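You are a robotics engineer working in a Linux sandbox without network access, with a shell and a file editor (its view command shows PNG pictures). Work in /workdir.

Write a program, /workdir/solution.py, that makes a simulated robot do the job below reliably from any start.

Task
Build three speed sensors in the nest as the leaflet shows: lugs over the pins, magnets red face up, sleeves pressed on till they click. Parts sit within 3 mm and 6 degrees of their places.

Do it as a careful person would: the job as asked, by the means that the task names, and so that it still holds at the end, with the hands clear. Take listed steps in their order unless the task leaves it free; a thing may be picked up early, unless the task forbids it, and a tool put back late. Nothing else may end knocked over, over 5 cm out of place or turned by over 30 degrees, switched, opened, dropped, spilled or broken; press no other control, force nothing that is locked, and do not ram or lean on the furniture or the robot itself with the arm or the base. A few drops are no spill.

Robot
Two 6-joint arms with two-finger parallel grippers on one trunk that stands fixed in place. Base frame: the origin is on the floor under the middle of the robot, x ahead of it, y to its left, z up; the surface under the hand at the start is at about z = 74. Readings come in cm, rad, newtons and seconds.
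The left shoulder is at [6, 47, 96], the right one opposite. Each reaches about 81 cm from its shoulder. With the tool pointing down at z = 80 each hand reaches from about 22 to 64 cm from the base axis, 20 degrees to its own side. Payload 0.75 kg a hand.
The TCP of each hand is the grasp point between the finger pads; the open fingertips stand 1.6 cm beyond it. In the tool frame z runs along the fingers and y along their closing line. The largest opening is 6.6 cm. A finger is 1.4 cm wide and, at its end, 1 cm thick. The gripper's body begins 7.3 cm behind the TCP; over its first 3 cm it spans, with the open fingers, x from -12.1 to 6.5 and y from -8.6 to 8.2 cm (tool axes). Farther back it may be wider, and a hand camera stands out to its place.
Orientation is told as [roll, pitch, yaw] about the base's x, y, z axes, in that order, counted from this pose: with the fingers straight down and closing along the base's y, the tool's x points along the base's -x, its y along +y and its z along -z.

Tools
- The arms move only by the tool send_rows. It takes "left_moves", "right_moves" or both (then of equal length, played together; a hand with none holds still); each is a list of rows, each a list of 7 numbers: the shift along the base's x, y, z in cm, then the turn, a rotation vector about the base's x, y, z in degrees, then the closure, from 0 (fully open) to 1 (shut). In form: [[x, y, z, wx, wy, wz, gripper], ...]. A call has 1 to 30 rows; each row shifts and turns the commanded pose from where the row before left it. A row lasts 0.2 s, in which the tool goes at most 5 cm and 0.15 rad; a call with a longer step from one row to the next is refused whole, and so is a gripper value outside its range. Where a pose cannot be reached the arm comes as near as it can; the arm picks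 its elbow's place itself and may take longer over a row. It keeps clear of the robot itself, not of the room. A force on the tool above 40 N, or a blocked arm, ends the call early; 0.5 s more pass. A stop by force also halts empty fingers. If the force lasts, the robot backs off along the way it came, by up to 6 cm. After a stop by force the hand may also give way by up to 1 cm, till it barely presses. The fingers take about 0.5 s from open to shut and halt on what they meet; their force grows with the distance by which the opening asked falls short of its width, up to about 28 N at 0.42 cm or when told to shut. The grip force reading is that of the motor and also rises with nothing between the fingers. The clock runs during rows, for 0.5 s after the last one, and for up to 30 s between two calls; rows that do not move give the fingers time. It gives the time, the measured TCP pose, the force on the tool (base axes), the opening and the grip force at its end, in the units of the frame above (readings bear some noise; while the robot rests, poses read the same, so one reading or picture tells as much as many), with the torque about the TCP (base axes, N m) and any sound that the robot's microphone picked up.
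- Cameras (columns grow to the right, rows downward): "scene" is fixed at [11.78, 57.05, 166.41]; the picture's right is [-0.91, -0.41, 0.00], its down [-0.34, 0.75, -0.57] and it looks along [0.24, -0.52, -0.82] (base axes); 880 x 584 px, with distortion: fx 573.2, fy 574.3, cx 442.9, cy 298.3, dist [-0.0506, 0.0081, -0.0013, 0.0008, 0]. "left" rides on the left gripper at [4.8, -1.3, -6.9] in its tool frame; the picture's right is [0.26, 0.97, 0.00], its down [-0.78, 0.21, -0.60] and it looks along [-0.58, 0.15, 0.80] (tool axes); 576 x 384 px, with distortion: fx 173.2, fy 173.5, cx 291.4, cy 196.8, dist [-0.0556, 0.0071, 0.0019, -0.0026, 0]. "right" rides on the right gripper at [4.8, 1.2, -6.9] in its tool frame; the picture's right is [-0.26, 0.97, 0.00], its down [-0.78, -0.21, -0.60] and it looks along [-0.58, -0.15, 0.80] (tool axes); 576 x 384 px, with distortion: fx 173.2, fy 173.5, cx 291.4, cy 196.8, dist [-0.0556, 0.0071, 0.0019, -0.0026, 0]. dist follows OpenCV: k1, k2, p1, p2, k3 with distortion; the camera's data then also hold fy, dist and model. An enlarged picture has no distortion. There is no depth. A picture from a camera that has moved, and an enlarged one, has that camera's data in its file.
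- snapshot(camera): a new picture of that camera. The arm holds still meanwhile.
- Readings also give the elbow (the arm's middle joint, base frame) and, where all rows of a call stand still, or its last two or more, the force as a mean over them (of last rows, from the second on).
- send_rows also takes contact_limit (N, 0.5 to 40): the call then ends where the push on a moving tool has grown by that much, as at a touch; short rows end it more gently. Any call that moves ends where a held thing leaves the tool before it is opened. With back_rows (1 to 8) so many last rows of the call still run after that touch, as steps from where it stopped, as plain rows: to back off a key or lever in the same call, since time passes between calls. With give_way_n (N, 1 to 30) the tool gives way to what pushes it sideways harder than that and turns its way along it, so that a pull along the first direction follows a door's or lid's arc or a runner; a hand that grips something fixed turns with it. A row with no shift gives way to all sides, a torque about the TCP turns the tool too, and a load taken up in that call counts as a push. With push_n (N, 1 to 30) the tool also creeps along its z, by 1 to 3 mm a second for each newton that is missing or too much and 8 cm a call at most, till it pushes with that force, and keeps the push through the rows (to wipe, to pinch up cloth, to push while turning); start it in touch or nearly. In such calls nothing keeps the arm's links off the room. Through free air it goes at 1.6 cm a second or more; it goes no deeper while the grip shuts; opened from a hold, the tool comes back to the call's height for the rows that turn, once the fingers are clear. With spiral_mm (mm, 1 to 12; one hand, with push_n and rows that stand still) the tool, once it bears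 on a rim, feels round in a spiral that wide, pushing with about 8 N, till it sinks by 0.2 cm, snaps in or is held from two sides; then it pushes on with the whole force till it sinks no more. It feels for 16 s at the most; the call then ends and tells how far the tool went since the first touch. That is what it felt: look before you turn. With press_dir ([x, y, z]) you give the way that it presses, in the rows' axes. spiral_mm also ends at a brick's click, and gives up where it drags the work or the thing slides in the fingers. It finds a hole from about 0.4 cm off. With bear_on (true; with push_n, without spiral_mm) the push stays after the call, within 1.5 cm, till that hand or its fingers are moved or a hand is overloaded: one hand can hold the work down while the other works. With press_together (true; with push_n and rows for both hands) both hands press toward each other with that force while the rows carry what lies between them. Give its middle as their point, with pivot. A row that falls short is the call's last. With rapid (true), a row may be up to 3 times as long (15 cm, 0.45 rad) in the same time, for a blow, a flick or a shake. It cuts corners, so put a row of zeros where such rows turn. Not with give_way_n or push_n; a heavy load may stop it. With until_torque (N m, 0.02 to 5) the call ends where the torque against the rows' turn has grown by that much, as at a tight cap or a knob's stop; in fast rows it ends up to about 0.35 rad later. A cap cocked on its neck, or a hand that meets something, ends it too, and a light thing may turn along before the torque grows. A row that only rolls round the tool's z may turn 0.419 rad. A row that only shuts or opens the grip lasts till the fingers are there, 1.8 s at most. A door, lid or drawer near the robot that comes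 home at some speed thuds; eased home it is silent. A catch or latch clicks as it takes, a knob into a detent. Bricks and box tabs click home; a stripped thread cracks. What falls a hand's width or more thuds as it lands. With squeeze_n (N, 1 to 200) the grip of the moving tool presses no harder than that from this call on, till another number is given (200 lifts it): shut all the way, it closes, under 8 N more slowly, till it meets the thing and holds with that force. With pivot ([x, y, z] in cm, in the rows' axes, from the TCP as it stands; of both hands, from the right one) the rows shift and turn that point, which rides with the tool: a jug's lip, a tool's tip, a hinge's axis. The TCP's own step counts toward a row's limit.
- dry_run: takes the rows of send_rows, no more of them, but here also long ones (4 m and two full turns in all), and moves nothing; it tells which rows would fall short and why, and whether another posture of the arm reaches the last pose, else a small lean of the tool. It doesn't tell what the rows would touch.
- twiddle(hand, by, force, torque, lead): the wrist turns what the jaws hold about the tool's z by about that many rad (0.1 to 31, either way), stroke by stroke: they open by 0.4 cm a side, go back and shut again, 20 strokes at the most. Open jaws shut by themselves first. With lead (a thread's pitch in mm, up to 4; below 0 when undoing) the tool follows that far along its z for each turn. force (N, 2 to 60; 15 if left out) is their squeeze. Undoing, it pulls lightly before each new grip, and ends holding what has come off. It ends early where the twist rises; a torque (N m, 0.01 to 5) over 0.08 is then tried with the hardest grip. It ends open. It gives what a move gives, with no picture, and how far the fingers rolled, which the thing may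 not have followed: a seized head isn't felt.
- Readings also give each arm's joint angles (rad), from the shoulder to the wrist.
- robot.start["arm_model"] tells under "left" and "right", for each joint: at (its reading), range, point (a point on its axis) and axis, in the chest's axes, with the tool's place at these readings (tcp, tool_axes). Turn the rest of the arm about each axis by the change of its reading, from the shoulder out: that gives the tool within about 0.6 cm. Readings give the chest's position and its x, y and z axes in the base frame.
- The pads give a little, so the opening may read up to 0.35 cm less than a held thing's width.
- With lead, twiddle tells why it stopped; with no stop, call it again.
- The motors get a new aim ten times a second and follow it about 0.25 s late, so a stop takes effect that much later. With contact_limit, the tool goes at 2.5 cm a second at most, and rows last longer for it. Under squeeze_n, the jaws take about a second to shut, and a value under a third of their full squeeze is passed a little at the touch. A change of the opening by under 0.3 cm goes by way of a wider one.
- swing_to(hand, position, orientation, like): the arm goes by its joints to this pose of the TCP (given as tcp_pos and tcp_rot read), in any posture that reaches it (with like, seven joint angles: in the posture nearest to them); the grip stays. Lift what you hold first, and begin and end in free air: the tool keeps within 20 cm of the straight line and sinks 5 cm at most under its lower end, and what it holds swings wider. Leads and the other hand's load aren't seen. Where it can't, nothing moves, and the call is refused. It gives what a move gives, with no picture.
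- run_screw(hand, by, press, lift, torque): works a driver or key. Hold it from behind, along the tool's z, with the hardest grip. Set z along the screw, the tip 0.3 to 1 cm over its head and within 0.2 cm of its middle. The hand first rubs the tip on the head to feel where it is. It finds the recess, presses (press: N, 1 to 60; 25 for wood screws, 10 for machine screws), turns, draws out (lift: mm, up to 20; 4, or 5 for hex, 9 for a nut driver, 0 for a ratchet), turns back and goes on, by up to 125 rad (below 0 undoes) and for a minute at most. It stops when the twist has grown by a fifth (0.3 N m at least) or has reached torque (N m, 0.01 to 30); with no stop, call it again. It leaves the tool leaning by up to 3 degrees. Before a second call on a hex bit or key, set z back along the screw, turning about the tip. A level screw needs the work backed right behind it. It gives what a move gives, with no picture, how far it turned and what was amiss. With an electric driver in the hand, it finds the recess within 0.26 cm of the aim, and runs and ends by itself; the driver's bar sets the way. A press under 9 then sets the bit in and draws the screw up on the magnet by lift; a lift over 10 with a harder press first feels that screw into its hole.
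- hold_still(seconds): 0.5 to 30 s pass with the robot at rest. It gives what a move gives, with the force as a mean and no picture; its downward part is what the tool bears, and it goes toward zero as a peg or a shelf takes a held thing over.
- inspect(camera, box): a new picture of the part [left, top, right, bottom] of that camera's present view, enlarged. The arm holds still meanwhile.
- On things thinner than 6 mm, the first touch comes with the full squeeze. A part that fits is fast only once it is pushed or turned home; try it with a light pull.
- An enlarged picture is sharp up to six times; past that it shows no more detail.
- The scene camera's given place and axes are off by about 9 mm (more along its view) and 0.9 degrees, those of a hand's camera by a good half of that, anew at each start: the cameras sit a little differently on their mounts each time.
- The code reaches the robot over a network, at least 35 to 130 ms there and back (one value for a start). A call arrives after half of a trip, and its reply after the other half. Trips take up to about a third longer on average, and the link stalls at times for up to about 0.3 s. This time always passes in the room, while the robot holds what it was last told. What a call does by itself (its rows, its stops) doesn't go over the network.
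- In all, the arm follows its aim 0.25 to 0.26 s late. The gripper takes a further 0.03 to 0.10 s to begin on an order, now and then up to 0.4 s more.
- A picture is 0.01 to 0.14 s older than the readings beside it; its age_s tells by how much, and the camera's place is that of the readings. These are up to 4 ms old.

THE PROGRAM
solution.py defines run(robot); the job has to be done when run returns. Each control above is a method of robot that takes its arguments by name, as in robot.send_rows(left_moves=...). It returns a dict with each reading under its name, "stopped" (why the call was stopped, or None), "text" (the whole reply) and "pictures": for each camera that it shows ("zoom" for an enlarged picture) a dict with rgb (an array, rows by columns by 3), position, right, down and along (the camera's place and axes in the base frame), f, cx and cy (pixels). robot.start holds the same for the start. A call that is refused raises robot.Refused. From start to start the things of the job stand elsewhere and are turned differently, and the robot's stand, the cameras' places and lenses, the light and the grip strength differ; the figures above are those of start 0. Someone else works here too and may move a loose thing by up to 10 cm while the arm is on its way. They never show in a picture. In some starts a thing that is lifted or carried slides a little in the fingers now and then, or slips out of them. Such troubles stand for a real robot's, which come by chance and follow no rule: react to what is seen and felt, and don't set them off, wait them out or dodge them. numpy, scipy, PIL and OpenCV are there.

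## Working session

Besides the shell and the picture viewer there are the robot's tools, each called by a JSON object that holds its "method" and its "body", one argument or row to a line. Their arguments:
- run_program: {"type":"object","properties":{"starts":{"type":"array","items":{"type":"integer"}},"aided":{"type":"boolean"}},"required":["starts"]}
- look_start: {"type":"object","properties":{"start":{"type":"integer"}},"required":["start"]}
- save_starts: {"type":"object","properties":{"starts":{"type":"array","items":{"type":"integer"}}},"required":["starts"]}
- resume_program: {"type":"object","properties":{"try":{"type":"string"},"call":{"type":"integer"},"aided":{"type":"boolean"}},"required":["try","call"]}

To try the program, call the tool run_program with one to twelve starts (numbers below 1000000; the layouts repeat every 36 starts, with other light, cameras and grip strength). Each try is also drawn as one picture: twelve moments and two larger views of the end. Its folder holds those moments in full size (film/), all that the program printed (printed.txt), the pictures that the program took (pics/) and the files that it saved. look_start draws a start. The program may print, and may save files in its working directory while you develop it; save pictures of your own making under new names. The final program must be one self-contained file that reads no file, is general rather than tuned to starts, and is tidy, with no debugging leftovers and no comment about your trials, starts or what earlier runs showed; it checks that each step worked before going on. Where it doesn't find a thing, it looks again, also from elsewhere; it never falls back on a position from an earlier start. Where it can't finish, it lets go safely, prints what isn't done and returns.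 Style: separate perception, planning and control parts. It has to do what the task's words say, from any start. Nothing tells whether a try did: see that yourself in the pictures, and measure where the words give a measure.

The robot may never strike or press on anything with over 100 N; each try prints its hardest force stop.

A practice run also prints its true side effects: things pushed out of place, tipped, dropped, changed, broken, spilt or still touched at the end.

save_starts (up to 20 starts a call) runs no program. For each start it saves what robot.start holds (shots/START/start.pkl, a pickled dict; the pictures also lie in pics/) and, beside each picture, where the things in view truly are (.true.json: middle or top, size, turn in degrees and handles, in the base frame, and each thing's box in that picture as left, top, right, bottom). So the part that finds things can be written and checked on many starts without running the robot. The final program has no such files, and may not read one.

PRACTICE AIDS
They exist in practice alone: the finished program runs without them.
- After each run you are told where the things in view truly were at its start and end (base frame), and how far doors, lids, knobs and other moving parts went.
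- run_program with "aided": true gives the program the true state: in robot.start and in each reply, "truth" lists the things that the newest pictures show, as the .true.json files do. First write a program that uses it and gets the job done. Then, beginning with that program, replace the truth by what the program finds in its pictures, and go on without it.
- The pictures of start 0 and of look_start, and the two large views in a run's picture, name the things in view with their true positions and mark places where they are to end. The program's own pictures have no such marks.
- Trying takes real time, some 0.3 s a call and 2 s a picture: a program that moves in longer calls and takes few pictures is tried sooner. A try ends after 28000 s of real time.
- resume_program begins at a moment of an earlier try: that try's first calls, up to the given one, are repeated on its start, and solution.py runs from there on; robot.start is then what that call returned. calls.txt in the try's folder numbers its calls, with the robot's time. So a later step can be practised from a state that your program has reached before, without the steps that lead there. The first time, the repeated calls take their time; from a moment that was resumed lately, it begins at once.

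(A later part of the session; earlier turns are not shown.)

```bash
cd /workdir && cat src/i_job.py
```

```text
# ======================================================================================
# THE JOB
# ======================================================================================

class GiveUp(Exception):
    """The job cannot go on."""


class Bench:
    """What is known of the things on the table."""

    def __init__(self):
        self.nest, self.leaflet, self.boards, self.loose = None, None, [], []
        self.built, self.table = [[] for _ in POCKETS], None

    def station(self, index):
        return self.nest.T @ pose(None, POCKETS[index] * EY)

    def stacks(self, without=None):
        return [Thing(kind.solid, seats(kind, self.station(index))[0], kind)
                for index, kinds in enumerate(self.built) if index != without for kind in kinds]

    def plates(self):
        return [thing for thing in (self.nest, *self.boards) if thing]

    def solids(self, without=None):
        things = [self.leaflet, *self.loose, *self.stacks(without)]
        return [thing for thing in things if thing and thing is not without]

    def terrain(self, without=None):
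        """The terrain, leaving out one loose part or the stack of one station."""
        return Terrain(self.plates() + self.solids(without))

    def waiting(self, kind):
        """The stations that lack a kind of part."""
        return [index for index, kinds in enumerate(self.built) if kind not in kinds]

    def next_kind(self):
        return next((kind for kind in KINDS if self.waiting(kind)), None)

    def parts(self, kind):
        return [thing for thing in self.loose if thing.kind is kind]

    def lacking(self):
        return [kind for kind in KINDS if len(self.parts(kind)) < len(self.waiting(kind))]

    def add(self, part):
        self.loose = [thing for thing in self.loose if norm(thing.middle - part.middle) > 1.2] + [part]

    def spots(self, terrain):
        """Free places on the table between the arms, each with a cost for lack of room."""
        x, y = grid(np.arange(22, 58, 1.0), np.arange(-36, 36.5, 1.0))
        places = np.c_[x, y, np.full(len(x), TABLE)]
        free = cv2.distanceTransform((terrain.layers[0] < TABLE + 0.1).astype(np.uint8), cv2.DIST_L2, 5)
        inland = cv2.distanceTransform(self.table, cv2.DIST_L2, 5)[Mosaic.cells(places)] * Mosaic.CELL
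        room = np.minimum(free[terrain.cells(places)] * terrain.CELL, inland)
        merit, spots = np.minimum(room, 5) - 0.03 * np.abs(y) - 0.02 * x - 99 * (room < 2.6), []
        while len(spots) < 12 and merit.max() > -9:
            best = merit.argmax()
            spots.append((places[best], 0.5 * max(4.5 - room[best], 0)))
            merit[np.linalg.norm(places - places[best], axis=1) < 6] = -99
        return spots

    def recheck(self, view, without):
        """Brings the neighbours of what a view is aimed at into line with that view."""
        for thing in self.plates() + self.loose:
            if thing is not without and thing.solid.distance(apply(inv(thing.T), view.target)) < 5:
                fit = track([view], thing, 0.6, (0.4, 0.4, 0.02, 0.002, 0.002, 0.02))
                if fit.merit > 0.4 and fit.count > 25:
                    thing.T = fit.T


class Scout:
    """Moves the hands about in free air, and finds things with their cameras."""

    def __init__(self, robot):
        self.arms = [Arm(robot, side) for side in SHOULDERS]
        self.bench, self.active = Bench(), None

    def park(self, arm):
        home = pose(tool_axes(0.0), [31, arm.shoulder[1], 102])
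        arm.travel(route(arm, self.bench.terrain(), home))
        self.active = None

    def bring(self, arm, tool, load=None, terrain=None):
        """Takes a hand to a pose above the parts, the other hand being out of the way."""
        if self.active not in (None, arm):
            self.park(self.active)
        self.active = arm
        arm.travel(route(arm, terrain or self.bench.terrain(), tool, load))

    def look(self, point, distance, slant, half, others=(), terrain=None):
        """A view of a point, by whichever hand is better placed; None if neither can see it."""
        terrain, options = terrain or self.bench.terrain(), []
        for arm in self.arms:
            tool, cost = best_viewpoint(arm, terrain, point, distance, slant, others)
            options.append((cost + 0.03 * norm(point - arm.shoulder) + 0.5 * (arm is not self.active), arm, tool))
        _, arm, tool = min(options, key=lambda option: option[0])
        if tool is None:
            return None
        self.bring(arm, tool, terrain=terrain)
        arm.open(FULL_OPENING)
        return arm.view(point, half)

    def check_cameras(self):
        for arm in self.arms:
            self.park(arm)
        for arm in self.arms:
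            for attempt in range(6):
                if attempt:
                    arm.glide(shifted(arm.tool, [2, -0.04 * arm.shoulder[1], -2]))
                arm.open(FULL_OPENING - 0.8 * (attempt % 3))
                picture = arm.enlarge(FINGERTIP - 0.5 * UP, 4.1)
                mount = fit_mount(picture, arm.width, arm.stated_mount)
                if mount is not None:
                    arm.mount, arm.gains = mount, white_balance(picture["rgb"])
                    break
            else:
                raise GiveUp(f"the {arm.side} camera does not make out its own fingers")
            arm.open(FULL_OPENING)

    def find_nest(self):
        views = []
        for x, y in [(44, 0), (44, -10), (44, 10), (52, 0), (36, 0), (44, -20), (44, 20)] * 2:
            point = np.array([x, y, NEST_TOP])
            views.append(self.look(point, 32, 0.3, 15, views[-3:]))
            T = views[-1] and fit_nest(views[-1], pose(None, point), 11)
            if T is not None:
                self.bench.nest = Thing(NEST, levelled(T, NEST_TOP))
                return
        raise GiveUp("the nest is nowhere to be seen")

    def calibrate(self):
        """Learns both arms' errors from many views of the nest."""
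        sightings, nest = {side: [] for side in SHOULDERS}, self.bench.nest
        for arm in sorted(self.arms, key=lambda arm: arm is not self.active):
            seen, tried = sightings[arm.side], [arm.q]
            while len(seen) < 12 and len(tried) <= 30:
                terrain, point = self.bench.terrain(), apply(nest.T, [-0.8, 0, 0])
                self.bring(arm, novel_viewpoint(arm, terrain, point, tried), terrain=terrain)
                view = arm.view(point, 11)
                tried.append(view.q)
                T = fit_nest(view, nest.T, 6 if len(seen) < 6 else 2.5)
                if T is not None:
                    seen.append((view.q, arm.mount @ inv(view.T) @ T))
                    if len(seen) in (1, 3, 6, 12) or len(tried) > 20:
                        nest.T, calibrations = fit_calibrations(sightings)
                        for each in self.arms:
                            each.calibration = calibrations.get(each.side, each.calibration)
            if len(seen) < 6:
                raise GiveUp(f"the {arm.side} camera does not make out the nest")

    def overview(self, points, slant):
        terrain = self.bench.terrain()
        views = (self.look(np.array([x, y, TABLE]), 30, slant, 13, terrain=terrain) for x, y in points)
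        return [view for view in views if view]

    def survey(self, shift=0.0, slant=0.0):
        """Looks over the whole table for the fixtures and the parts."""
        bench, side = self.bench, self.active.shoulder[1] / 47 if self.active else 1
        rows = [(x, side * y + shift) for k, y in enumerate((46, 28, 10, -8, -26, -44))
                for x in (31, 47, 63)[::(-1) ** k]]
        views, spent = self.overview(rows, slant), []
        for y in (0, 18, -18, 9, -9, None):
            T = fit_leaflet([view for view in views if view.target[0] > 55 and abs(view.target[1]) < 36])
            if T is not None:
                bench.leaflet = Thing(LEAFLET, T)
            if bench.leaflet or y is None:
                break
            views += self.overview([(66, y)], 0.7)
        for _ in range(8):
            mosaic = Mosaic(views)
            bench.table = mosaic.table()
            share, place = mosaic.peak(mosaic.mean(mosaic.unseen() * (self.region() > 0), 2), spent, 8)
            if share < 0.5:
                break
            spent.append(place)
            views += self.overview([place[:2]], slant)
        found = mosaic.boards([thing for thing in (bench.nest, bench.leaflet) if thing])
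        bench.boards = found + [old for old in bench.boards if all(old.solid is not new.solid for new in found)]
        self.examine(mosaic, 40)

    def region(self):
        """For each cell of the table, how easily a hand reaches it, from 0 to 1."""
        places = Mosaic.places()
        reach = np.min([np.linalg.norm((places - shoulder)[..., :2], axis=-1) for shoulder in SHOULDERS.values()], 0)
        region = self.bench.table * (reach < 72) * ramp(reach, 78, 60)
        if self.bench.leaflet:
            local = apply(inv(self.bench.leaflet.T), places)
            region *= (local[..., 0] < 0) | (np.abs(local[..., 1]) > 22)
        return region.astype(np.float32)

    def examine(self, mosaic, tries):
        """Takes a close look at what a mosaic hints at, clear and near hints first, till no part is lacking."""
        bench, region, spent = self.bench, self.region(), []
        while bench.lacking() and len(spent) < tries:
            hints = mosaic.hints(bench.plates(), bench.solids(), region > 0) * region
            away = np.linalg.norm(Mosaic.places() - (self.active or self.arms[0]).tool[:3, 3], axis=-1)
            summits = (hints > 0.2) & (hints == cv2.dilate(hints, disc(4)))
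            worth, place = mosaic.peak(summits * np.minimum(hints, 0.9) / (1 + away / 300), spent, 2.2)
            if worth == 0:
                break
            spent.append(place)
            self.identify(place)

    def identify(self, place):
        bench, views, terrain = self.bench, [], self.bench.terrain()
        floors = Terrain(bench.plates()).floors(place)
        point, kinds = np.r_[place[:2], floors[0] + 1], [kind for kind in KINDS if bench.waiting(kind)]
        for count in (2, 3):
            while len(views) < count:
                views.append(self.look(point, 19, 0.45, 4.6, views, terrain))
                if views[-1] is None:
                    return
            fit, kind = identify(views, point, floors, kinds)
            if fit.merit > 0.55 or fit.merit < 0.25:
                break
            point = apply(fit.T, kind.solid.middle)
        if fit.merit > (0.4 if kind and kind.solid.marks else 0.52):
            part = Thing(kind.solid, righted(kind, fit.T), kind)
            if -1.8 < terrain.gap(part) < 0.8:
                bench.add(part)

    def search(self, kind, last_seen):
        """Looks for lacking parts, first where one was last seen and then everywhere."""
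        if last_seen is not None:
            x, y = last_seen[:2]
            self.examine(Mosaic(self.overview([(x - 4, y - 6), (x + 4, y + 6)], 0.2)), 6)
        for shift, slant in ((-6, 0.35), (3, 0.6)):
            if kind in self.bench.lacking():
                self.survey(shift, slant)

    def gauge(self, index):
        """The pose of the top part of a station, and how far that is above its seat; None if it is not there."""
        bench, views = self.bench, []
        station, stack = bench.station(index), bench.built[index]
        for slant in (0.65, 0.5, 0.8):
            views.append(self.look(apply(station, [-0.5, 0, 2.4]), 17, slant, 4.2, views))
            if views[-1] is None:
                break
            head = fit_station(views[-1], station, stack)
            fit = fit_top(views[-1], head.T, stack) if stack[1:] else head
            if head.merit > 0.3 and fit.merit > 0.45:
                return fit.T, fit.T[2, 3] - (head.T if stack[1:] else station)[2, 3] - stack[-1].seat
        return None


class Job:
    """Builds the sensors, one kind of part after the other."""
    SEATED = 0.2        # how far above its seat a part may seem to be

    def __init__(self, robot):
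        self.scout = Scout(robot)
        self.arms, self.bench = self.scout.arms, self.scout.bench
        self.unchecked, self.last_seen, self.carried = set(), None, None

    def prepare(self):
        for step in (self.scout.check_cameras, self.scout.find_nest, self.scout.calibrate, self.scout.survey):
            if not any(self.attempt(step) for _ in range(3)):
                raise GiveUp("the arms cannot move freely")

    def build(self):
        steps = 0
        while self.unchecked or self.bench.next_kind():
            steps += 1
            if steps > 80:
                raise GiveUp("there have been too many setbacks")
            self.attempt(self.advance)

    def check(self):
        """Looks at all sensors once more, and mends what is amiss."""
        self.unchecked.update(range(len(POCKETS)))
        self.build()

    def finish(self):
        if self.scout.active and not any(self.attempt(self.scout.park, self.scout.active) for _ in range(3)):
            print("The hand could not be taken clear of the work.")
        for index, stack in enumerate(self.bench.built):
            lacking = [kind.name for kind in KINDS if kind not in stack]
            state = f"lacks {', '.join(lacking)}" if lacking else "is unchecked" if index in self.unchecked else "is built"
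            print(f"Sensor {index + 1} {state}.")

    def attempt(self, step, *arguments):
        """Takes a step, beginning with empty hands in free air; tells whether it went without a setback."""
        try:
            self.clear_hand()
            step(*arguments)
        except Setback as setback:
            print("Setback:", setback)
            return False
        return True

    def clear_hand(self):
        arm = self.scout.active
        if arm and arm.grip is not None:
            part, index, held = self.carried
            self.rise(arm, self.load(part.kind, held))
            stop = self.detour(part, index).best_stop(arm, held, arm.grip + GRIP_ROOM, to_seat=False)
            self.put_down(arm, part.kind, held, stop[0] if stop else part.T)
        elif arm:
            self.rise(arm)

    def advance(self):
        """Checks a station that has been worked on, or else takes the next part one step on."""
        if self.unchecked:
            index = min(self.unchecked)
            self.review(index)
            return self.unchecked.remove(index)
        kind = self.bench.next_kind()
        if kind in self.bench.lacking():
            self.scout.search(kind, self.last_seen)
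        if not self.bench.parts(kind):
            raise GiveUp(f"a {kind.name} is nowhere to be seen")
        self.move(*self.choose(kind))

    def review(self, index):
        """Presses home a station's top part if it stands proud, and strikes off what is not in its place."""
        stack, presses = self.bench.built[index], 0
        while stack:
            T, lift = self.scout.gauge(index) or (None, np.inf)
            if lift < self.SEATED:
                return
            if presses < 2 and lift < stack[-1].mouth - stack[-1].seat - 0.2:
                presses += 1
                self.press(index, lift)
                continue
            kind, self.last_seen = stack.pop(), self.bench.station(index)[:3, 3]
            print(f"Sensor {index + 1}: the {kind.name} is not in its place.")
            if T is not None:
                return self.bench.add(Thing(kind.solid, T, kind))

    def choose(self, kind):
        """The next part, its station and its journey."""
        bench = self.bench
        parts, stations = bench.parts(kind), bench.waiting(kind)
        journeys = {index: Journey(self.arms, bench.terrain(index), kind, bench.station(index)) for index in stations}
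        costs = {}
        for part in parts:
            terrain = bench.terrain(part)
            for index in stations:
                costs[part, index] = min(journeys[index].best_grasp(terrain, terrain.settled(part)).cost, 12)
        count = min(len(parts), len(stations))
        pairings = [list(zip(some, places)) for some in itertools.combinations(parts, count)
                    for places in itertools.permutations(stations, count)]
        part, index = min(min(pairings, key=lambda pairs: sum(map(costs.get, pairs))), key=costs.get)
        if costs[part, index] < 7:
            return part, index, journeys[index]
        return part, index, self.detour(part, index)

    def detour(self, part, index):
        bench = self.bench
        terrain = Terrain(bench.plates() + [thing for thing in bench.solids(index) if thing is not part])
        return Journey(self.arms, terrain, part.kind, bench.station(index), rests(part, bench.spots(terrain)))

    def move(self, part, index, journey):
        """Takes a part one step on: into its seat, or to a rest from which that can be reached."""
        try:
            arm, held = self.pick(part, index, journey)
            for _ in range(4):
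                opening = arm.grip + GRIP_ROOM
                stop = journey.best_stop(arm, held, opening) or self.detour(part, index).best_stop(arm, held, opening)
                T, is_seat = stop or (part.T, False)
                if not is_seat:
                    return self.put_down(arm, part.kind, held, T)
                if self.insert(arm, part.kind, held, T, index):
                    return
                held = self.carried[2]
            self.unchecked.add(index)
            raise Setback(f"the {part.kind.name} does not go in")
        except Lost:
            self.last_seen = self.scout.active.tool[:3, 3]
            raise

    def confirm(self, part, views):
        fit = track(views, part, 1.0, (0.5, 0.5, 0.15, 0.03, 0.03, 0.2))
        if fit.merit < 0.33:
            self.bench.loose.remove(part)
            raise Setback(f"a {part.kind.name} is not where it was seen")
        part.T = righted(part.kind, fit.T)

    def pick(self, part, index, journey):
        """Grips and lifts a part; gives the arm and the part's pose in the tool's frame."""
        bench, self.last_seen = self.bench, part.middle
        terrain = bench.terrain(part)
        grasp = journey.best_grasp(terrain, terrain.settled(part))
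        if not np.isfinite(grasp.cost):
            bench.loose.remove(part)
            raise Setback(f"no grip on a {part.kind.name} leads to its place")
        arm = grasp.arm
        self.scout.bring(arm, peek(arm, terrain, hover_over(part.T @ grasp.tool, FULL_OPENING), part.middle))
        views = [arm.view(part.middle, 4.5)]
        self.confirm(part, views)
        bench.recheck(views[0], part)
        terrain = bench.terrain(part)
        grasp = journey.best_grasp(terrain, terrain.settled(part), grasp)
        if not np.isfinite(grasp.cost):
            raise Setback("there is no room for the fingers")
        arm.open(grasp.diameter + GRIP_ROOM)
        self.scout.bring(arm, hover_over(part.T @ grasp.tool, arm.width))
        arm.glide(shifted(part.T @ grasp.tool, 2.6 * UP))
        self.confirm(part, views + [arm.view(part.middle, part.solid.radius + 0.8)])
        arm.line_up(terrain.settled(part) @ grasp.tool, 0.15)
        arm.close()
        bench.loose.remove(part)
        if not -0.5 < arm.width - grasp.diameter < 0.45:
            arm.open(max(arm.width + 0.6, grasp.diameter + GRIP_ROOM))
            raise Setback(f"the fingers did not close on the {part.kind.name}")
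        arm.grip, self.carried = arm.width, (part, index, inv(arm.tool) @ part.T)
        self.rise(arm, self.load(part.kind, self.carried[2]))
        return arm, self.in_hand(arm)

    @staticmethod
    def load(kind, held):
        return apply(held, kind.solid.creases[::5, :3])

    @staticmethod
    def rise(arm, load=None):
        hover = hover_over(arm.tool, arm.width, load)
        if hover[2, 3] > arm.tool[2, 3] + 1:
            arm.glide(hover)

    def in_hand(self, arm):
        """Where the carried part now sits in the tool's frame, as the hand's camera sees it."""
        part, index, held = self.carried
        view = arm.view(apply(arm.tool @ held, part.solid.middle), part.solid.radius + 0.4)
        fit = fit_held(view, part.kind, view.T @ inv(arm.mount), held)
        if fit.merit > 0.3:
            self.carried = (part, index, arm.mount @ inv(view.T) @ fit.T)
        return self.carried[2]

    def let_go(self, arm):
        arm.bear(0)
        arm.open(arm.width + GRIP_ROOM)

    def put_down(self, arm, kind, held, T):
        self.scout.bring(arm, hover_over(T @ inv(held), arm.width, self.load(kind, held)), self.load(kind, held))
        held = self.in_hand(arm)
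        tool = T @ inv(held)
        arm.glide(hover_over(tool, arm.width, self.load(kind, held)), shifted(tool, 0.9 * UP))
        arm.lower(shifted(tool, -0.4 * UP), clear=0.7)
        self.bench.add(Thing(kind.solid, arm.tool @ held, kind))
        self.let_go(arm)

    def find_station(self, arm, index, tool, load=None):
        """Takes a hand over a station, turned as in `tool`, and finds the pose of the station's
        pocket or, once that is in, of its head."""
        bench = self.bench
        station, stack, terrain = bench.station(index), bench.built[index], bench.terrain()
        point = apply(station, [-0.8, 0, 1.2 if stack else 0])
        self.scout.bring(arm, peek(arm, terrain, hover_over(tool, arm.width, load), point, load), load, terrain)
        view = arm.view(point, 3.6 if stack else 5.0)
        if stack:
            fit = fit_station(view, station, stack)
        else:
            fit = track([view], bench.nest, 0.8, (0.5, 0.5, 0.15, 0.004, 0.004, 0.02))
        if fit.merit < 0.3:
            self.unchecked.add(index)
            raise Setback(f"sensor {index + 1} does not look as it should")
        return fit.T if stack else fit.T @ pose(None, POCKETS[index] * EY)

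    def insert(self, arm, kind, planned, seat, index):
        """Lowers the carried part into its seat and lets go; tells whether it went in."""
        on_station, mouth = inv(self.bench.station(index)) @ seat, kind.mouth - kind.seat
        station = self.find_station(arm, index, seat @ inv(planned), self.load(kind, planned))
        held = self.in_hand(arm)
        if angle(held[:3, 2], planned[:3, 2]) > 4 * DEG:
            return False
        tool, load = station @ on_station @ inv(held), self.load(kind, held)
        front = apply(held, kind.solid.middle[2] * UP) - kind.solid.half[2] * tool[2, :3]
        arm.glide(hover_over(tool, arm.width, load))
        arm.line_up(shifted(tool, (mouth + 0.25) * UP), 0.1, front)
        left = arm.lower(shifted(tool, -0.3 * UP), mouth + 0.35, 7, front) - 0.3
        if left > (mouth - 0.3 if kind.round else 0.3):
            arm.bear(0)
            self.rise(arm, load)
            return False
        self.bench.built[index].append(kind)
        self.unchecked.add(index)
        try:
            if kind is SLEEVE:
                arm.push_till_click(25)
            elif left > self.SEATED:
                arm.bear(8, twist=4 * DEG)
        finally:
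            self.let_go(arm)
        return True

    def press(self, index, lift):
        """Pushes the top part of a station home with the fingertips."""
        bench = self.bench
        kind, station = bench.built[index][-1], bench.station(index)
        height, opening = kind.face
        arm, tool = best_press(self.arms, bench.terrain(index), apply(station, (kind.seat + height) * UP), opening)
        self.scout.bring(arm, hover_over(tool, arm.width))
        arm.open(opening)
        tool = self.find_station(arm, index, tool) @ inv(station) @ tool
        arm.glide(hover_over(tool, arm.width))
        arm.line_up(shifted(tool, (lift + 0.3) * UP), 0.15)
        arm.lower(shifted(tool, -0.3 * UP), lift + 0.4)
        arm.push_till_click(38 if kind is SLEEVE else 8)
        arm.bear(0)
        self.rise(arm)


def run(robot):
    job = Job(robot)
    try:
        job.prepare()
        job.build()
        job.check()
    except GiveUp as reason:
        print("Not finished:", reason)
    job.finish()
```

```bash
cd /workdir && cat src/a_geom.py src/b_kin.py src/d_models.py
```

```text
import copy
import functools
import itertools
from dataclasses import dataclass

import cv2
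import numpy as np
from scipy.optimize import least_squares
from scipy.spatial import ConvexHull
from scipy.spatial.transform import Rotation

# ======================================================================================
# GEOMETRY: poses are 4 x 4 matrices, lengths cm, angles rad
# ======================================================================================

EX, EY, UP = np.eye(3)
DEG = np.pi / 180


def unit(v):
    v = np.asarray(v, float)
    return v / (np.linalg.norm(v, axis=-1, keepdims=True) + 1e-12)


def norm(v):
    return float(np.linalg.norm(v))


def rot(vector):
    return cv2.Rodrigues(np.asarray(vector, float))[0]


def rotvec(R):
    return Rotation.from_matrix(R).as_rotvec()


def pose(R=None, p=(0, 0, 0)):
    """One pose, or an array of poses from arrays of axes and places."""
    R, p = np.eye(3) if R is None else np.asarray(R), np.asarray(p, float)
    T = np.zeros(np.broadcast_shapes(R.shape[:-2], p.shape[:-1]) + (4, 4))
    T[..., :3, :3], T[..., :3, 3], T[..., 3, 3] = R, p, 1
    return T


def inv(T):
    return pose(T[:3, :3].T, -T[:3, :3].T @ T[:3, 3])


def apply(T, points):
    origin = T[..., :3, 3]
    return np.asarray(points, float) @ np.swapaxes(T[..., :3, :3], -1, -2) \
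        + (origin if T.ndim == 2 else origin[..., None, :])


def shifted(T, shift):
    return pose(T[..., :3, :3], T[..., :3, 3] + shift)


def turned(T, vector, about):
    R = rot(vector)
    return pose(R @ T[:3, :3], about + R @ (T[:3, 3] - about))


def between(a, b):
    """Rotation vector of the shortest turn that takes direction a to direction b."""
    axis = np.cross(unit(a), unit(b))
    if norm(axis) < 1e-9:
        axis = np.cross(a, EX if abs(unit(a)[0]) < 0.9 else EY) * 1e-9
    return axis / norm(axis) * np.arctan2(norm(axis), unit(a) @ unit(b))


def angle(a, b):
    return float(np.arccos(np.clip(unit(a) @ unit(b), -1, 1)))


def wrap(a):
    return (a + np.pi) % (2 * np.pi) - np.pi


def heading(v):
    return float(np.arctan2(v[1], v[0]))


def direction(azimuth):
    return np.array([np.cos(azimuth), np.sin(azimuth), 0.0])


def difference(A, B):
    """Shift and turn (six numbers, outer axes) that take pose B to pose A."""
    turn = rotvec(A[..., :3, :3] @ np.swapaxes(B[..., :3, :3], -1, -2))
    return np.concatenate([A[..., :3, 3] - B[..., :3, 3], turn], -1)


def nudged(T, step):
    return pose(rot(step[3:]) @ T[:3, :3], T[:3, 3] + step[:3])


def levelled(T, height):
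    """A pose set upright at a given height."""
    return pose(spin(2, heading(T[:3, 0])), [*T[:2, 3], height])


def disc(radius):
    return cv2.getStructuringElement(cv2.MORPH_ELLIPSE, (2 * radius + 1,) * 2)


def grid(*axes):
    """Every combination of the values, as one flat array for each axis."""
    return [a.ravel() for a in np.meshgrid(*axes, indexing="ij")]


# ======================================================================================
# KINEMATICS
# ======================================================================================

SHOULDERS = {"left": np.array([6.0, 47, 96]), "right": np.array([6.0, -47, 96])}
UPPER_ARM, FOREARM, HAND = np.hypot(6.0, 30.0), 30.0, 20.0
ARM_BEND = np.arctan2(30.0, 6.0)
FLANGE = np.array([[0, 0, 1], [0, 1, 0], [-1, 0, 0.0]])
DOWN = np.diag([-1.0, 1.0, -1.0])
JOINT_LOW = np.array([-2.6, -1.5, 0.55, -2.6, 0.22, -2.95])     # clear of stops and singular postures
JOINT_HIGH = np.array([2.6, 1.15, 2.9, 2.6, 2.12, 2.95])


def spin(axis, angles):
    """Rotation matrices about the x, y or z axis (0, 1, 2), for any array of angles."""
    angles = np.asarray(angles, float)
    R = np.zeros(angles.shape + (3, 3))
    i, j = (axis + 1) % 3, (axis + 2) % 3
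    R[..., axis, axis] = 1
    R[..., i, i] = R[..., j, j] = np.cos(angles)
    R[..., j, i] = np.sin(angles)
    R[..., i, j] = -np.sin(angles)
    return R


def tool_axes(azimuth, lean=0.0):
    """The tool pointing down, hand camera away from `azimuth`, fingers leaning towards it."""
    return spin(2, azimuth) @ spin(1, -np.asarray(lean)) @ DOWN


def forward(shoulder, q):
    """Tool poses for joint angles q (..., 6)."""
    upper = spin(2, q[..., 0]) @ spin(1, q[..., 1])
    fore = upper @ spin(1, q[..., 2] - np.pi / 2)
    hand = fore @ spin(0, q[..., 3]) @ spin(1, q[..., 4]) @ spin(0, q[..., 5])
    return pose(hand @ FLANGE, shoulder + upper @ [6.0, 0, 30] + FOREARM * fore[..., 0] + HAND * hand[..., 0])


def inverse(shoulder, T):
    """Joint angles, elbow up, for tool poses T (..., 4, 4); out of reach the arm is stretched."""
    w = T[..., :3, 3] - HAND * T[..., :3, 2] - shoulder
    span = np.linalg.norm(w, axis=-1)
    rise = np.arcsin(w[..., 2] / span)
    spread = (UPPER_ARM ** 2 - FOREARM ** 2) / span
    q0 = np.arctan2(w[..., 1], w[..., 0])
    q1 = ARM_BEND - rise - np.arccos(np.clip((span + spread) / (2 * UPPER_ARM), -1, 1))
    slope = np.arccos(np.clip((span - spread) / (2 * FOREARM), -1, 1)) - rise
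    M = np.swapaxes(spin(2, q0) @ spin(1, slope), -1, -2) @ T[..., :3, :3] @ FLANGE.T
    return np.stack([q0, q1, np.pi / 2 + slope - q1, np.arctan2(M[..., 1, 0], -M[..., 2, 0]),
                     np.arccos(np.clip(M[..., 0, 0], -1, 1)),
                     np.arctan2(M[..., 0, 1], M[..., 0, 2])], -1)


def joint_room(q):
    """How far (rad) the joints are inside their comfortable ranges; below 0 outside."""
    return np.minimum(q - JOINT_LOW, JOINT_HIGH - q).min(-1)


def joint_loads(shoulder, q):
    """The pull of the hand's weight on each joint, in units of a usual load."""
    heights = forward(shoulder, q[..., None, :] + 1e-4 * np.eye(7, 6, -1))[..., 2, :] @ [-2, 0, -10, 1]
    return (heights[..., :1] - heights[..., 1:]) / 1e-4 / [30, 30, 30, 10, 10, 2]


class Calibration:
    """What lies between an arm's joint readings and the true place of its tool.

    The values, in units of their usual size: joint offsets, joint sag under load, a small shift
    and turn at the flange, and the height of the stand.
    """
    USUAL = np.r_[0.02, 0.01, 0.01, 0.05, 0.05, 0.05, 1e-5, 0.003, 0.003, 0.004, 0.004, 0.002,
                  [0.15] * 3, [0.005] * 3, 0.15]

    def __init__(self, shoulder, values=0.0):
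        self.offsets, self.sag, flange, lift = np.split(values * self.USUAL, [6, 12, 18])
        self.shoulder, self.flange = shoulder + lift * UP, nudged(np.eye(4), flange)

    def errors(self, q):
        return self.offsets + self.sag * joint_loads(self.shoulder, q)

    def tool(self, q):
        return forward(self.shoulder, q + self.errors(q)) @ self.flange

    def joints(self, T):
        """The joint readings at which the tool truly is at T."""
        q = inverse(self.shoulder, T @ inv(self.flange))
        return q - self.errors(q - self.offsets)


# ======================================================================================
# MODELS: the parts, the fixtures and the hand
# ======================================================================================

TABLE = 74.0
NEST_TOP = TABLE + 2.5
POCKETS = (-7.5, 0.0, 7.5)      # along the nest's y
FULL_OPENING = 6.6


def head_solid():
    """Origin under the flange, pole along z, lug along -x."""
    lug = (-2.345, 0)
    creases = [teardrop(1.495, 0.79, 2.345, z) for z in (0, 0.9)]
    creases += [arc(r, z, 14, lug) for r in (0.328, 0.475) for z in (0, 0.9)]
    creases += [arc(0.941, 0.9, 24), arc(0.941, 2.16, 24), arc(0.297, 2.31, 10), arc(0.197, 5.0, 8)]
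    creases += [rectangle(0.646, 0.845, 0.15, z, 0.25) for z in (-1.5, 0)]
    creases += [line([x, y, -1.5], [x, y, 0], 8) for x in (-0.606, 0.606) for y in (-0.805, 0.805)]
    bodies = [tube(1.495 - 0.705 * k, 0, 0.9, centre=(-2.345 * k, 0)) for k in np.linspace(0, 1, 5)]
    bodies += [tube(0.941, 0, 2.16), tube(0.79, 0, 2.31), tube(0.297, 0, 4.9), block(0.646, 0.845, -1.5, 0, 0.15)]
    walls = [(1.495, 0, 0.9, 0), (0.79, 0, 0.9, -2.345), (0.941, 0.9, 2.16, 0), (0.297, 2.31, 4.8, 0)]
    marks = {"dark": [arc(1.25, 0, 8), arc(1.25, 0.9, 8), arc(1.495, 0.45, 6, (0, 0), -1.8, 1.8),
                      arc(0.941, 1.6, 8), arc(0.6, 2.31, 4), rectangle(0.646, 0.845, 0.3, -0.8, 1)],
             "brass": [arc(0.4, z, 6, lug) for z in (0, 0.9)]}
    return Solid(creases, bodies, walls, marks)


def ring_solid():
    creases = [arc(r, z, 40) for r in (0.985, 1.278) for z in (0, 0.8)] + [arc(1.356, z, 48) for z in (0.1, 0.7)]
    return Solid(creases, [tube(1.356, 0.1, 0.7, 0.985), tube(1.278, 0, 0.8, 0.985)], [(1.356, 0.1, 0.7, 0)],
                 {"green": [arc(1.12, z, 12) for z in (0, 0.8)]})


def magnet_solid():
    creases = [arc(0.333, z, 20) for z in (0, 0.8)] + [arc(0.85, z, 40) for z in (0.05, 0.75)]
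    return Solid(creases, [tube(0.85, 0.05, 0.75, 0.333), tube(0.8, 0, 0.8, 0.333)], [(0.85, 0.05, 0.75, 0)],
                 {"red": [arc(0.6, 0.8, 12)], "dark": [arc(0.85, 0.35, 8), arc(0.6, 0, 12)]})


def coil_solid():
    creases = [arc(0.332, z, 20) for z in (0, 1.6)] + [arc(0.85, z, 40) for z in (0.035, 0.1, 1.5, 1.565)]
    bodies = [tube(0.85, 0.035, 0.1, 0.332), tube(0.85, 1.5, 1.565, 0.332), tube(0.81, 0, 1.6, 0.332)]
    marks = {"copper": [arc(0.81, z, 10) for z in (0.5, 1.1)], "pale": [arc(0.6, z, 8) for z in (0, 1.6)]}
    return Solid(creases, bodies, [(0.81, 0.1, 1.5, 0)], marks)


def sleeve_solid():
    """Origin in the open end."""
    creases = [arc(1.232, z, 48) for z in (0, 0.54, 3.41)] + [arc(1.103, 3.56, 48), arc(0.99, 0, 40)]
    return Solid(creases, [tube(1.232, 0, 3.41, 0.99), tube(1.103, 3.36, 3.56)], [(1.232, 0, 3.41, 0)])


def nest_solid():
    """Origin in the mouth of the middle pocket; the pins lie along -x."""
    middle, tabs = (-0.8, 0), [(-0.8, -12.9), (-0.8, 12.9)]
    creases = [rectangle(5.0, 11.25, 0.6, 0, 0.45, middle), rectangle(5.48, 11.7, 0.8, -1.55, 0.9, middle)]
    for y in POCKETS:
        creases += [rectangle(0.84, 1.04, 0.3, 0, 0.2, (0, y)), rectangle(0.69, 0.89, 0.2, -0.18, 0.25, (0, y)),
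                    arc(0.2, 0.76, 8, (-2.3, y))]
    creases += [arc(0.42, 0.07, 10, (x - 0.8, y)) for x in (-4, 4) for y in (-10.2, 10.2)]
    creases += [rectangle(1.2, 1.0, 0.1, -2.2, 0.7, tab) for tab in tabs]
    bodies = [block(5, 11.25, -2.5, 0, 0.6, middle), block(5.48, 11.7, -2.5, -1.55, 0.8, middle)]
    bodies += [block(1.2, 1.0, -2.5, -2.1, 0, tab) for tab in tabs] + [tube(0.55, -2.5, -1.7, 0, tab) for tab in tabs]
    bodies += [tube(0.2, 0, 0.76, 0, (-2.3, y)) for y in POCKETS]
    pocket_floors = [[x, y + d, -0.1] for y in POCKETS for x in (-0.2, 0.2) for d in (-0.3, 0.3)]
    return Solid(creases, bodies, marks={"dark": [pocket_floors]}, skin=0.22)


def board_solid(depth, studs, rail=False):
    """A kit board with rows of three studs (x, radius), and maybe a rail with pockets."""
    rows = (-5.5, 0, 5.5)
    creases = [rectangle(depth / 2, 9, 0.8, 0.8, 0.7)]
    creases += [arc(r, 1.2, int(6 + 10 * r), (x, y)) for x, r in studs for y in rows]
    bodies = [block(depth / 2, 9, 0, 0.8, 0.8)] + [tube(r, 0, 1.2, 0, (x, y)) for x, r in studs for y in rows]
    if rail:
        creases += [rectangle(2.5, 8.5, 0.5, 2.5, 0.7, (5, 0))]
        creases += [rectangle(0.75, 0.95, 0.2, 2.5, 0.4, (5, y)) for y in rows]
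        bodies += [block(2.5, 8.5, 0, 2.5, 0.5, (5, 0))]
    return Solid(creases, bodies, marks={"pale": [[[x, y, 0.8] for x in (-7, -2) for y in (-8, -3, 3, 8)]]}, skin=0.1)


def leaflet_solid():
    """Origin in the middle of its foot; it leans back along x."""
    top = np.array([14.0, 0, 26.3])
    creases = [line(-21 * EY + end, 21 * EY + end, 40) for end in (0 * top, top)]
    creases += [line(y * EY, y * EY + top, 24) for y in (-21, 21)]
    steps = np.linspace(0, 1, 21)[1:]
    bodies = [block(0.6, 21, 0, k * top[2], 0, (k * top[0] - 0.6, 0)) for k in steps]
    bodies += [block(3, 21, 0, 0.5, 0, (16.4, 0))]
    marks = {"pale": [line(-20.2 * EY + k * top, 20.2 * EY + k * top, 28) for k in (0.03, 0.15, 0.35)],
             "blue": [line([x, -23, 0], [x, 23, 0], 30) for x in (-0.8, -2.5)]
             + [line([0, y, 0], [8, y, 0], 8) for y in (-24, -22, 22, 24)]}
    return Solid(creases, bodies, marks=marks, skin=1.0)


@dataclass(eq=False)
class Kind:
    """A kind of part. Heights are along its axis, or along the head's for `seat` and `mouth`."""
    name: str
    solid: Solid
    seat: float         # where its origin ends
    mouth: float        # where its origin is when it first meets what guides it
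    holds: tuple        # where it can be gripped: (height, diameter, cost)
    face: tuple         # where it can be pressed: (height, opening of the fingers)
    round: bool = True
    reversible: bool = False


HEAD = Kind("head", head_solid(), 0.0, 1.5, ((1.6, 1.88, 0.0), (3.5, 0.6, 2.0)), (0.9, 2.3), round=False)
RING = Kind("ring", ring_solid(), 0.9, 2.31, ((0.4, 2.71, 0.0),), (0.8, 2.15), reversible=True)
MAGNET = Kind("magnet", magnet_solid(), 2.31, 5.0, ((0.4, 1.7, 0.0),), (0.8, 1.0))
COIL = Kind("coil", coil_solid(), 3.11, 5.0, ((0.8, 1.64, 0.0),), (1.6, 1.0), reversible=True)
SLEEVE = Kind("sleeve", sleeve_solid(), 1.7, 4.71, ((1.7, 2.46, 0.0), (2.6, 2.46, 0.2)), (3.56, 0.3))
KINDS = (HEAD, RING, MAGNET, COIL, SLEEVE)      # in the leaflet's order
NEST, LEAFLET = nest_solid(), leaflet_solid()
BOARDS = (board_solid(16, [(-4.5, 0.22)], rail=True), board_solid(18, [(-6, 0.85), (0, 0.22), (6, 0.85)]))

FINGERTIP = np.array([0.32, 0, 1.56])       # midway between the tips' edges, in the tool's frame


def finger_section(opening, depth):
    """The span in x and in y of the finger on the +y side, `depth` behind its tip."""
    inner = opening / 2 + 0.099 * depth
    return (-0.18 - 0.359 * depth, 0.82 + 0.194 * depth), (inner, inner + 0.17 + 0.348 * depth)


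def finger_corners(opening, depth):
    xs, ys = finger_section(opening, depth)
    return np.array([[x, y, FINGERTIP[2] - depth] for x in xs for y in ys])


def fingers_solid(opening):
    """The edges of both fingers that the hand's own camera sees."""
    tip, back = finger_corners(opening, 0), finger_corners(opening, 4)
    window = [[x, opening / 2 + 0.099 * depth, FINGERTIP[2] - depth]
              for x, depth in ((0.2, 1.8), (0.592, 3.8), (-0.524, 3.8))]
    edges = np.vstack([line(tip[0], tip[2], 14), line(tip[2], back[2], 14), line(tip[0], back[0], 20),
                       line(tip[3], back[3], 20), line(window[0], window[1], 8), line(window[0], window[2], 8)])
    return Solid([edges, edges * [1, -1, 1, 1, -1, 1]], [tube(0.1, 0.5, 0.6)], skin=1.0)


def finger_hulls(opening, mount):
    """The fingers as convex hulls in the frame of a camera at `mount`."""
    tip, back = finger_corners(opening, 0), finger_corners(opening, 8.5)
    hulls = []
    for side in (1, -1):
        planes = ConvexHull(apply(inv(mount), np.vstack([tip, back]) * [1, side, 1])).equations
        hulls.append(np.unique(np.c_[planes[:, :3], 0.05 - planes[:, 3]].round(4), axis=0))
    return hulls


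def box_points(xs, ys, z, step):
    """Points round the rim of a level rectangle."""
    x, y = grid(*(np.linspace(a, b, int(np.ceil((b - a) / step)) + 1) for a, b in (xs, ys)))
    rim = np.isin(x, xs) | np.isin(y, ys)
    return np.c_[x, y, np.full(len(x), z)][rim]


@functools.lru_cache(maxsize=64)
def hand_points(opening):
    """Points on the fingertips, on the rest of the fingers and on the hand's body."""
    def fingers(depths, step):
        one = np.vstack([box_points(*finger_section(opening, d), FINGERTIP[2] - d, step) for d in depths])
        return np.vstack([one, one * [1, -1, 1]])

    blocks = [((-3.5, 3.5), (-8.6, 8.6), (-7.3, -10.5)), ((-1, 1), (-6, 6), (-7.3,)),
              ((3.5, 6.5), (-2.5, 2.5), (-6.0, -9.0)), ((-12.1, -5.5), (-2.5, 2.5), (-8.5, -13.5)),
              ((-4, 4), (-4, 4), (-14, -19, -24))]
    body = np.vstack([box_points(xs, ys, z, 2.9 if z > -12 else 4) for xs, ys, zs in blocks for z in zs])
    return fingers((0, 0.45, 0.9), 0.55), fingers((1.6, 2.6, 3.8, 5.2, 6.8), 1.4), body
```

```bash
cd /workdir && cat src/f_perception.py
```

```text
# ======================================================================================
# PERCEPTION: the robot's own errors, the fixtures and the parts
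# ======================================================================================

@dataclass(eq=False)
class Thing:
    """Something that stands on the bench; parts have a kind."""
    solid: Solid
    T: np.ndarray
    kind: Kind = None

    @property
    def middle(self):
        return apply(self.T, self.solid.middle)


def white_balance(rgb):
    """Gains that give the table, the background of this picture, its usual blue."""
    logs = np.log(np.asarray(rgb, float)[::4, ::4].reshape(-1, 3) + 8)
    logs = logs[logs.max(1) > np.percentile(logs.max(1), 70) - 0.5]
    blueness = logs[:, 2] - logs[:, 0]
    table = logs[(blueness >= np.percentile(blueness, 50)) & (blueness <= np.percentile(blueness, 85))]
    cast = np.median(table - table[:, 1:2], 0) - [-0.22, 0, 0.16]
    return np.exp(-np.clip(cast, -0.15, 0.15)).astype(np.float32)


def fit_mount(picture, opening, mount):
    """The camera's true place on the hand, from a picture of the fingers; None if in doubt."""
    poses = [shifted(inv(mount), dz * UP) for dz in np.arange(-1.2, 1.3, 0.3)]
    view, fingers = View(picture, np.eye(4)), fingers_solid(opening)
    fits = [hunt([view], fingers, [T], 1.2, 0.1, 1, (1.0, 0.012)) for T in poses]
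    best = max(fits, key=lambda fit: fit.edges)
    best = refine([view], fingers, best.T, (6, 4, 3, 2), (1.0, 0.012))
    return inv(best.T) if best.edges > 0.8 else None


def fit_nest(view, guess, radius):
    """The nest in one picture, near a guess; None if in doubt."""
    turns, lifts = grid(np.arange(-9, 10, 3) * DEG, (-1.5, 0, 1.5)) if radius > 3 else (np.zeros(1), np.zeros(1))
    poses = pose(spin(2, turns) @ guess[:3, :3], guess[:3, 3] + lifts[:, None] * UP)
    fit = hunt([view], NEST, poses, radius, 0.4, 3, (2, 0.1))
    return fit.T if fit.edges > 0.62 and fit.count > 170 else None


def fit_calibrations(sightings):
    """The calibrations and the level nest that best explain the sightings.

    sightings: for each side, a list of (joint readings, the nest in the tool's frame).
    """
    sides = [side for side in sightings if sightings[side]]
    data = [[np.array(column) for column in zip(*sightings[side])] for side in sides]
    first = forward(SHOULDERS[sides[0]], data[0][0][0]) @ data[0][1][0]

    def unpack(x):
        nest = pose(spin(2, 0.05 * x[2]), [*(first[:2, 3] + 5 * x[:2]), NEST_TOP])
        return nest, [Calibration(SHOULDERS[side], values)
                      for side, values in zip(sides, x[3:].reshape(len(sides), -1))]

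    def misfits(x):
        nest, calibrations = unpack(x)
        gaps = [difference(c.tool(q) @ seen, nest) for c, (q, seen) in zip(calibrations, data)]
        return np.r_[(np.vstack(gaps) / [0.07, 0.07, 0.07, 0.003, 0.003, 0.002]).ravel(), x]

    x = least_squares(misfits, np.zeros(3 + len(sides) * len(Calibration.USUAL)), max_nfev=5).x
    nest, calibrations = unpack(least_squares(misfits, x, loss="soft_l1", f_scale=2, max_nfev=5).x)
    return nest, dict(zip(sides, calibrations))


def fit_leaflet(views):
    """The leaflet, by its pale sheet and the blue table round its foot; None if in doubt."""
    x, y, turn = grid(np.arange(50, 82, 1.0), np.arange(-24, 25, 1.5), np.arange(-24, 25, 3) * DEG)
    poses = pose(spin(2, turn), np.c_[x, y, np.full(len(x), TABLE)]).astype(np.float32)
    score = np.zeros(len(poses))
    for view in views:
        small = cv2.resize(view.image, None, fx=0.25, fy=0.25, interpolation=cv2.INTER_AREA)
        shares = colour_shares(small, view.bright)
        paper = (shares["pale"] - shares["blue"]).astype(np.float32)
        for name, sign in (("pale", 1), ("blue", -1)):
            local = view.local(apply(poses, LEAFLET.marks[name][::2]))
            u = view.pixels(local)
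            shown = (u > 0).all(-1) & (u < view.size).all(-1) & (local[..., 2] > 1)
            score += sign * (sample(paper, (u - 1.5) / 4) * shown).sum(1)
    fit = refine(views, LEAFLET, poses[score.argmax()].astype(float), (24, 16, 10, 6, 4, 3),
                 (2, 2, 0.3, 0.005, 0.02, 0.08), 0.3)
    return levelled(fit.T, TABLE) if fit.colour > 0.7 and fit.count > 30 else None


class Mosaic:
    """Pictures of the table, laid side by side on one grid."""
    CELL, CORNER, SHAPE, SPAN = 0.4, np.array([-12.0, -96.0]), (290, 480), 60

    def __init__(self, views):
        self.views, self.tiles = views, []
        for view in views:
            middle = np.round((view.target[:2] - self.CORNER) / self.CELL).astype(int)
            middle = np.clip(middle, self.SPAN, np.array(self.SHAPE) - self.SPAN - 1)
            plane = pose(None, [*self.place(middle)[:2], TABLE + 0.6])
            window = tuple(slice(m - self.SPAN, m + self.SPAN + 1) for m in middle)
            self.tiles.append((Sheet(view, plane, [(self.SPAN - 0.5) * self.CELL] * 2, self.CELL), window))

    @classmethod
    def cells(cls, places):
        return tuple(np.round((places[..., :2] - cls.CORNER) / cls.CELL).astype(int).T)

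    @classmethod
    def place(cls, cell):
        xy = cls.CORNER + cls.CELL * np.asarray(cell)
        return np.concatenate([xy, np.full(xy.shape[:-1] + (1,), TABLE)], -1)

    @classmethod
    def places(cls):
        return cls.place(np.stack(np.indices(cls.SHAPE), -1))

    def merged(self, layer):
        """The greatest value, cell by cell, that `layer` gives for any sheet."""
        total = np.zeros(self.SHAPE, np.float32)
        for sheet, window in self.tiles:
            total[window] = np.maximum(total[window], layer(sheet) * sheet.valid)
        return total

    def mean(self, layer, size):
        return cv2.blur(layer, (round(size / self.CELL) | 1,) * 2)

    def outside(self, sheet, things, whole=True, margin=0.8):
        """1 where a sheet shows none of the things or, if not `whole`, none of their edges."""
        covered = np.zeros(sheet.valid.shape, np.uint8)
        for thing in things:
            points = apply(thing.T, thing.solid.creases[:, :3])
            if thing.kind is None:
                points = np.vstack([points - np.minimum(drop, points[:, 2:] - TABLE) * UP for drop in (0, 1, 2, 30)])
            cells = np.round(sheet.cells(points) + sheet.middle).astype(np.int32)
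            if whole:
                cv2.fillConvexPoly(covered, cv2.convexHull(cells[:, ::-1].copy()), 1)
            else:
                covered[tuple(cells[((cells >= 0) & (cells < len(covered))).all(1)].T)] = 1
        return 1 - cv2.dilate(covered, disc(round(margin / self.CELL))).astype(np.float32)

    def table(self):
        """1 on the table top."""
        bare = (self.merged(lambda sheet: sheet.colours["blue"]) > 0.6).astype(np.uint8)
        count, labels, stats, middles = cv2.connectedComponentsWithStats(cv2.erode(bare, disc(1)))
        pieces = [k for k in range(1, count) if stats[k, 4] > 300 and abs(self.place(middles[k][::-1])[1]) < 52]
        top = np.zeros(self.SHAPE, np.uint8)
        if pieces:
            cv2.fillConvexPoly(top, cv2.convexHull(cv2.findNonZero(np.isin(labels, pieces).astype(np.uint8))), 1)
        return top

    def boards(self, known):
        """The kit boards: pale plates that are none of the known things."""
        pale = self.merged(lambda sheet: sheet.colours["pale"] * self.outside(sheet, known)) * self.table()
        plates, found, spent = self.mean(pale, 15), {}, []
        while len(found) < len(BOARDS) and len(spent) < 4:
            share, place = self.peak(plates, spent, 14)
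            if share < 0.4:
                break
            spent.append(place)
            views = sorted(self.views, key=lambda view: norm(view.target - place))[:3]
            poses = pose(spin(2, np.arange(-28, 29, 4) * DEG), place)
            fits = {solid: hunt(views, solid, poses, 4, 0.4, 2, (2, 2, 0.2, 0.01, 0.01, 0.1), slack=0.15)
                    for solid in BOARDS if solid not in found}
            solid = max(fits, key=lambda s: fits[s].merit)
            if fits[solid].merit > 0.4:
                found[solid] = Thing(solid, levelled(fits[solid].T, TABLE))
        return list(found.values())

    def unseen(self):
        return 1 - self.merged(lambda sheet: 1)

    def hints(self, plates, solids, region):
        """How strongly each cell of a region hints at an unknown part, given the plates on which
        parts may lie and the other known things."""
        total = np.zeros(self.SHAPE, np.float32)
        for sheet, window in self.tiles:
            colours = sheet.colours
            odd = self.outside(sheet, plates, False, 1.2) * (2 * np.abs(sheet.field) + colours["dark"]) \
                + self.outside(sheet, plates) * (1 - colours["blue"]) \
                + 3 * (colours["red"] + colours["green"] + colours["copper"])
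            odd = (odd * self.outside(sheet, solids) * sheet.valid * region[window]).astype(np.float32)
            total[window] = np.maximum(total[window], self.mean(odd, 2.4) - self.mean(odd, 12))
        return total

    def peak(self, layer, spent, radius):
        """The highest value of a layer and its place, leaving out the surroundings of spent places."""
        layer = layer.copy()
        for place in spent:
            cell = np.round((place[:2] - self.CORNER) / self.CELL).astype(int)
            cv2.circle(layer, (int(cell[1]), int(cell[0])), round(radius / self.CELL), 0, -1)
        cell = np.unravel_index(layer.argmax(), self.SHAPE)
        return layer[cell], self.place(cell)


def attitudes(kind, upright):
    """Axes that a part may have: standing, or tilted and lying in every direction."""
    turns = np.arange(0, 360, 15) * DEG
    if upright:
        R = spin(2, turns[:1] if kind.round else turns)
        return R if kind.reversible or not kind.round else np.vstack([R, R @ spin(0, np.pi)])
    if not kind.round:
        turn, tilt, roll = grid(turns, np.array([25, 50, 75, 100]) * DEG, turns[::2])
    else:
        turn, tilt, roll = grid(turns, np.array([25, 55, 90]) * DEG, [0.0])
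    return spin(2, turn) @ spin(1, tilt) @ spin(2, roll)


def identify(views, place, floors, kinds):
    """The part that close pictures show near a place, standing on one of the floors; or None."""
    sheets = [Sheet(view, pose(None, [*place[:2], floors[0] + 0.8]), (2.5, 2.5), 0.15) for view in views]
    area = {name: min(sheet.colours[name].sum() for sheet in sheets[:2]) * 0.15 ** 2 for name in sheets[0].colours}
    hinted = {RING: area["green"] > 0.3, MAGNET: area["red"] + area["dark"] > 0.3, COIL: area["copper"] > 0.02 or area["pale"] > 0.5,
              HEAD: area["dark"] > 2, SLEEVE: True}
    best = (Fit(None), None)
    for upright in (True, False):
        for kind in (kind for kind in kinds if hinted[kind]):
            poses = [kind.solid.resting(R, place, floor) for R in attitudes(kind, upright)
                     for floor in (floors if upright else floors[:1])]
            fit = hunt(views, kind.solid, poses, 2.4, 0.18, 4 if upright else 8)
            best = max(best, (fit, kind), key=lambda pair: pair[0].merit)
        if best[0].merit > 0.55:
            break
    return best


def righted(kind, T):
    """A part's pose with its axis exactly vertical if it is nearly so, and pointing up if it may."""
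    if kind.reversible and T[2, 2] < 0:
        T = flipped(kind, T)
    tilt = between(T[:3, 2], UP * np.sign(T[2, 2]))
    return turned(T, tilt, apply(T, kind.solid.middle)) if norm(tilt) < 4 * DEG else T


def track(views, thing, radius, spread):
    """The fit of a thing close to where it is thought to be."""
    if thing.solid.radius < 6:
        return hunt(views, thing.solid, [thing.T], radius, 0.1, 1, spread)
    wide = radius * views[0].scale(views[0].target)
    return refine(views, thing.solid, thing.T, [max(wide * share, 2) for share in (1, 0.6, 0.35, 0.2, 0.1, 0)], spread)


def fit_held(view, kind, tool, held):
    """The fit of a part between the fingers; it may have slid, or turned about the line of the grip."""
    T, grip, axes = tool @ held, apply(tool, FINGERTIP), view.T[:3, :3]
    fit = hunt([view], kind.solid, [T], 0.3, 0.07, 1, (0.3, 0.12), axes)
    if fit.merit < 0.6:
        poses = [shifted(turned(T, tool[:3, 1] * a * DEG, grip), tool[:3, 2] * d)
                 for a in (0, -10, 10, -22, 22, -38, 38, -60, 60, -85, 85) for d in (-0.3, 0, 0.4)]
        fit = max(fit, hunt([view], kind.solid, poses, 0.7, 0.09, 8, (0.4, 0.15), axes), key=lambda f: f.merit)
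    return fit


def fit_station(view, station, stack):
    """The fit of the head in a station, behind the parts that have been put on it."""
    solid = functools.reduce(lambda both, kind: both.behind(kind.solid, kind.seat), stack[1:], HEAD.solid)
    return track([view], Thing(solid, station), 0.8, (0.5, 0.5, 0.15, 0.004, 0.004, 0.05))


def fit_top(view, head, stack):
    """The fit of the top part of a stack, at any height on the head's axis."""
    *below, top = stack
    fits = []
    for height in np.arange(top.seat, top.mouth + 0.3, 0.25):
        solid = functools.reduce(lambda both, kind: both.behind(kind.solid, kind.seat - height), below, top.solid)
        fits.append(refine([view], solid, head @ pose(None, height * UP), (5, 3, 2), (0.03, 0.03, 0.2, 0.03, 0.03, 0.01)))
    return max(fits, key=lambda fit: fit.merit)
```

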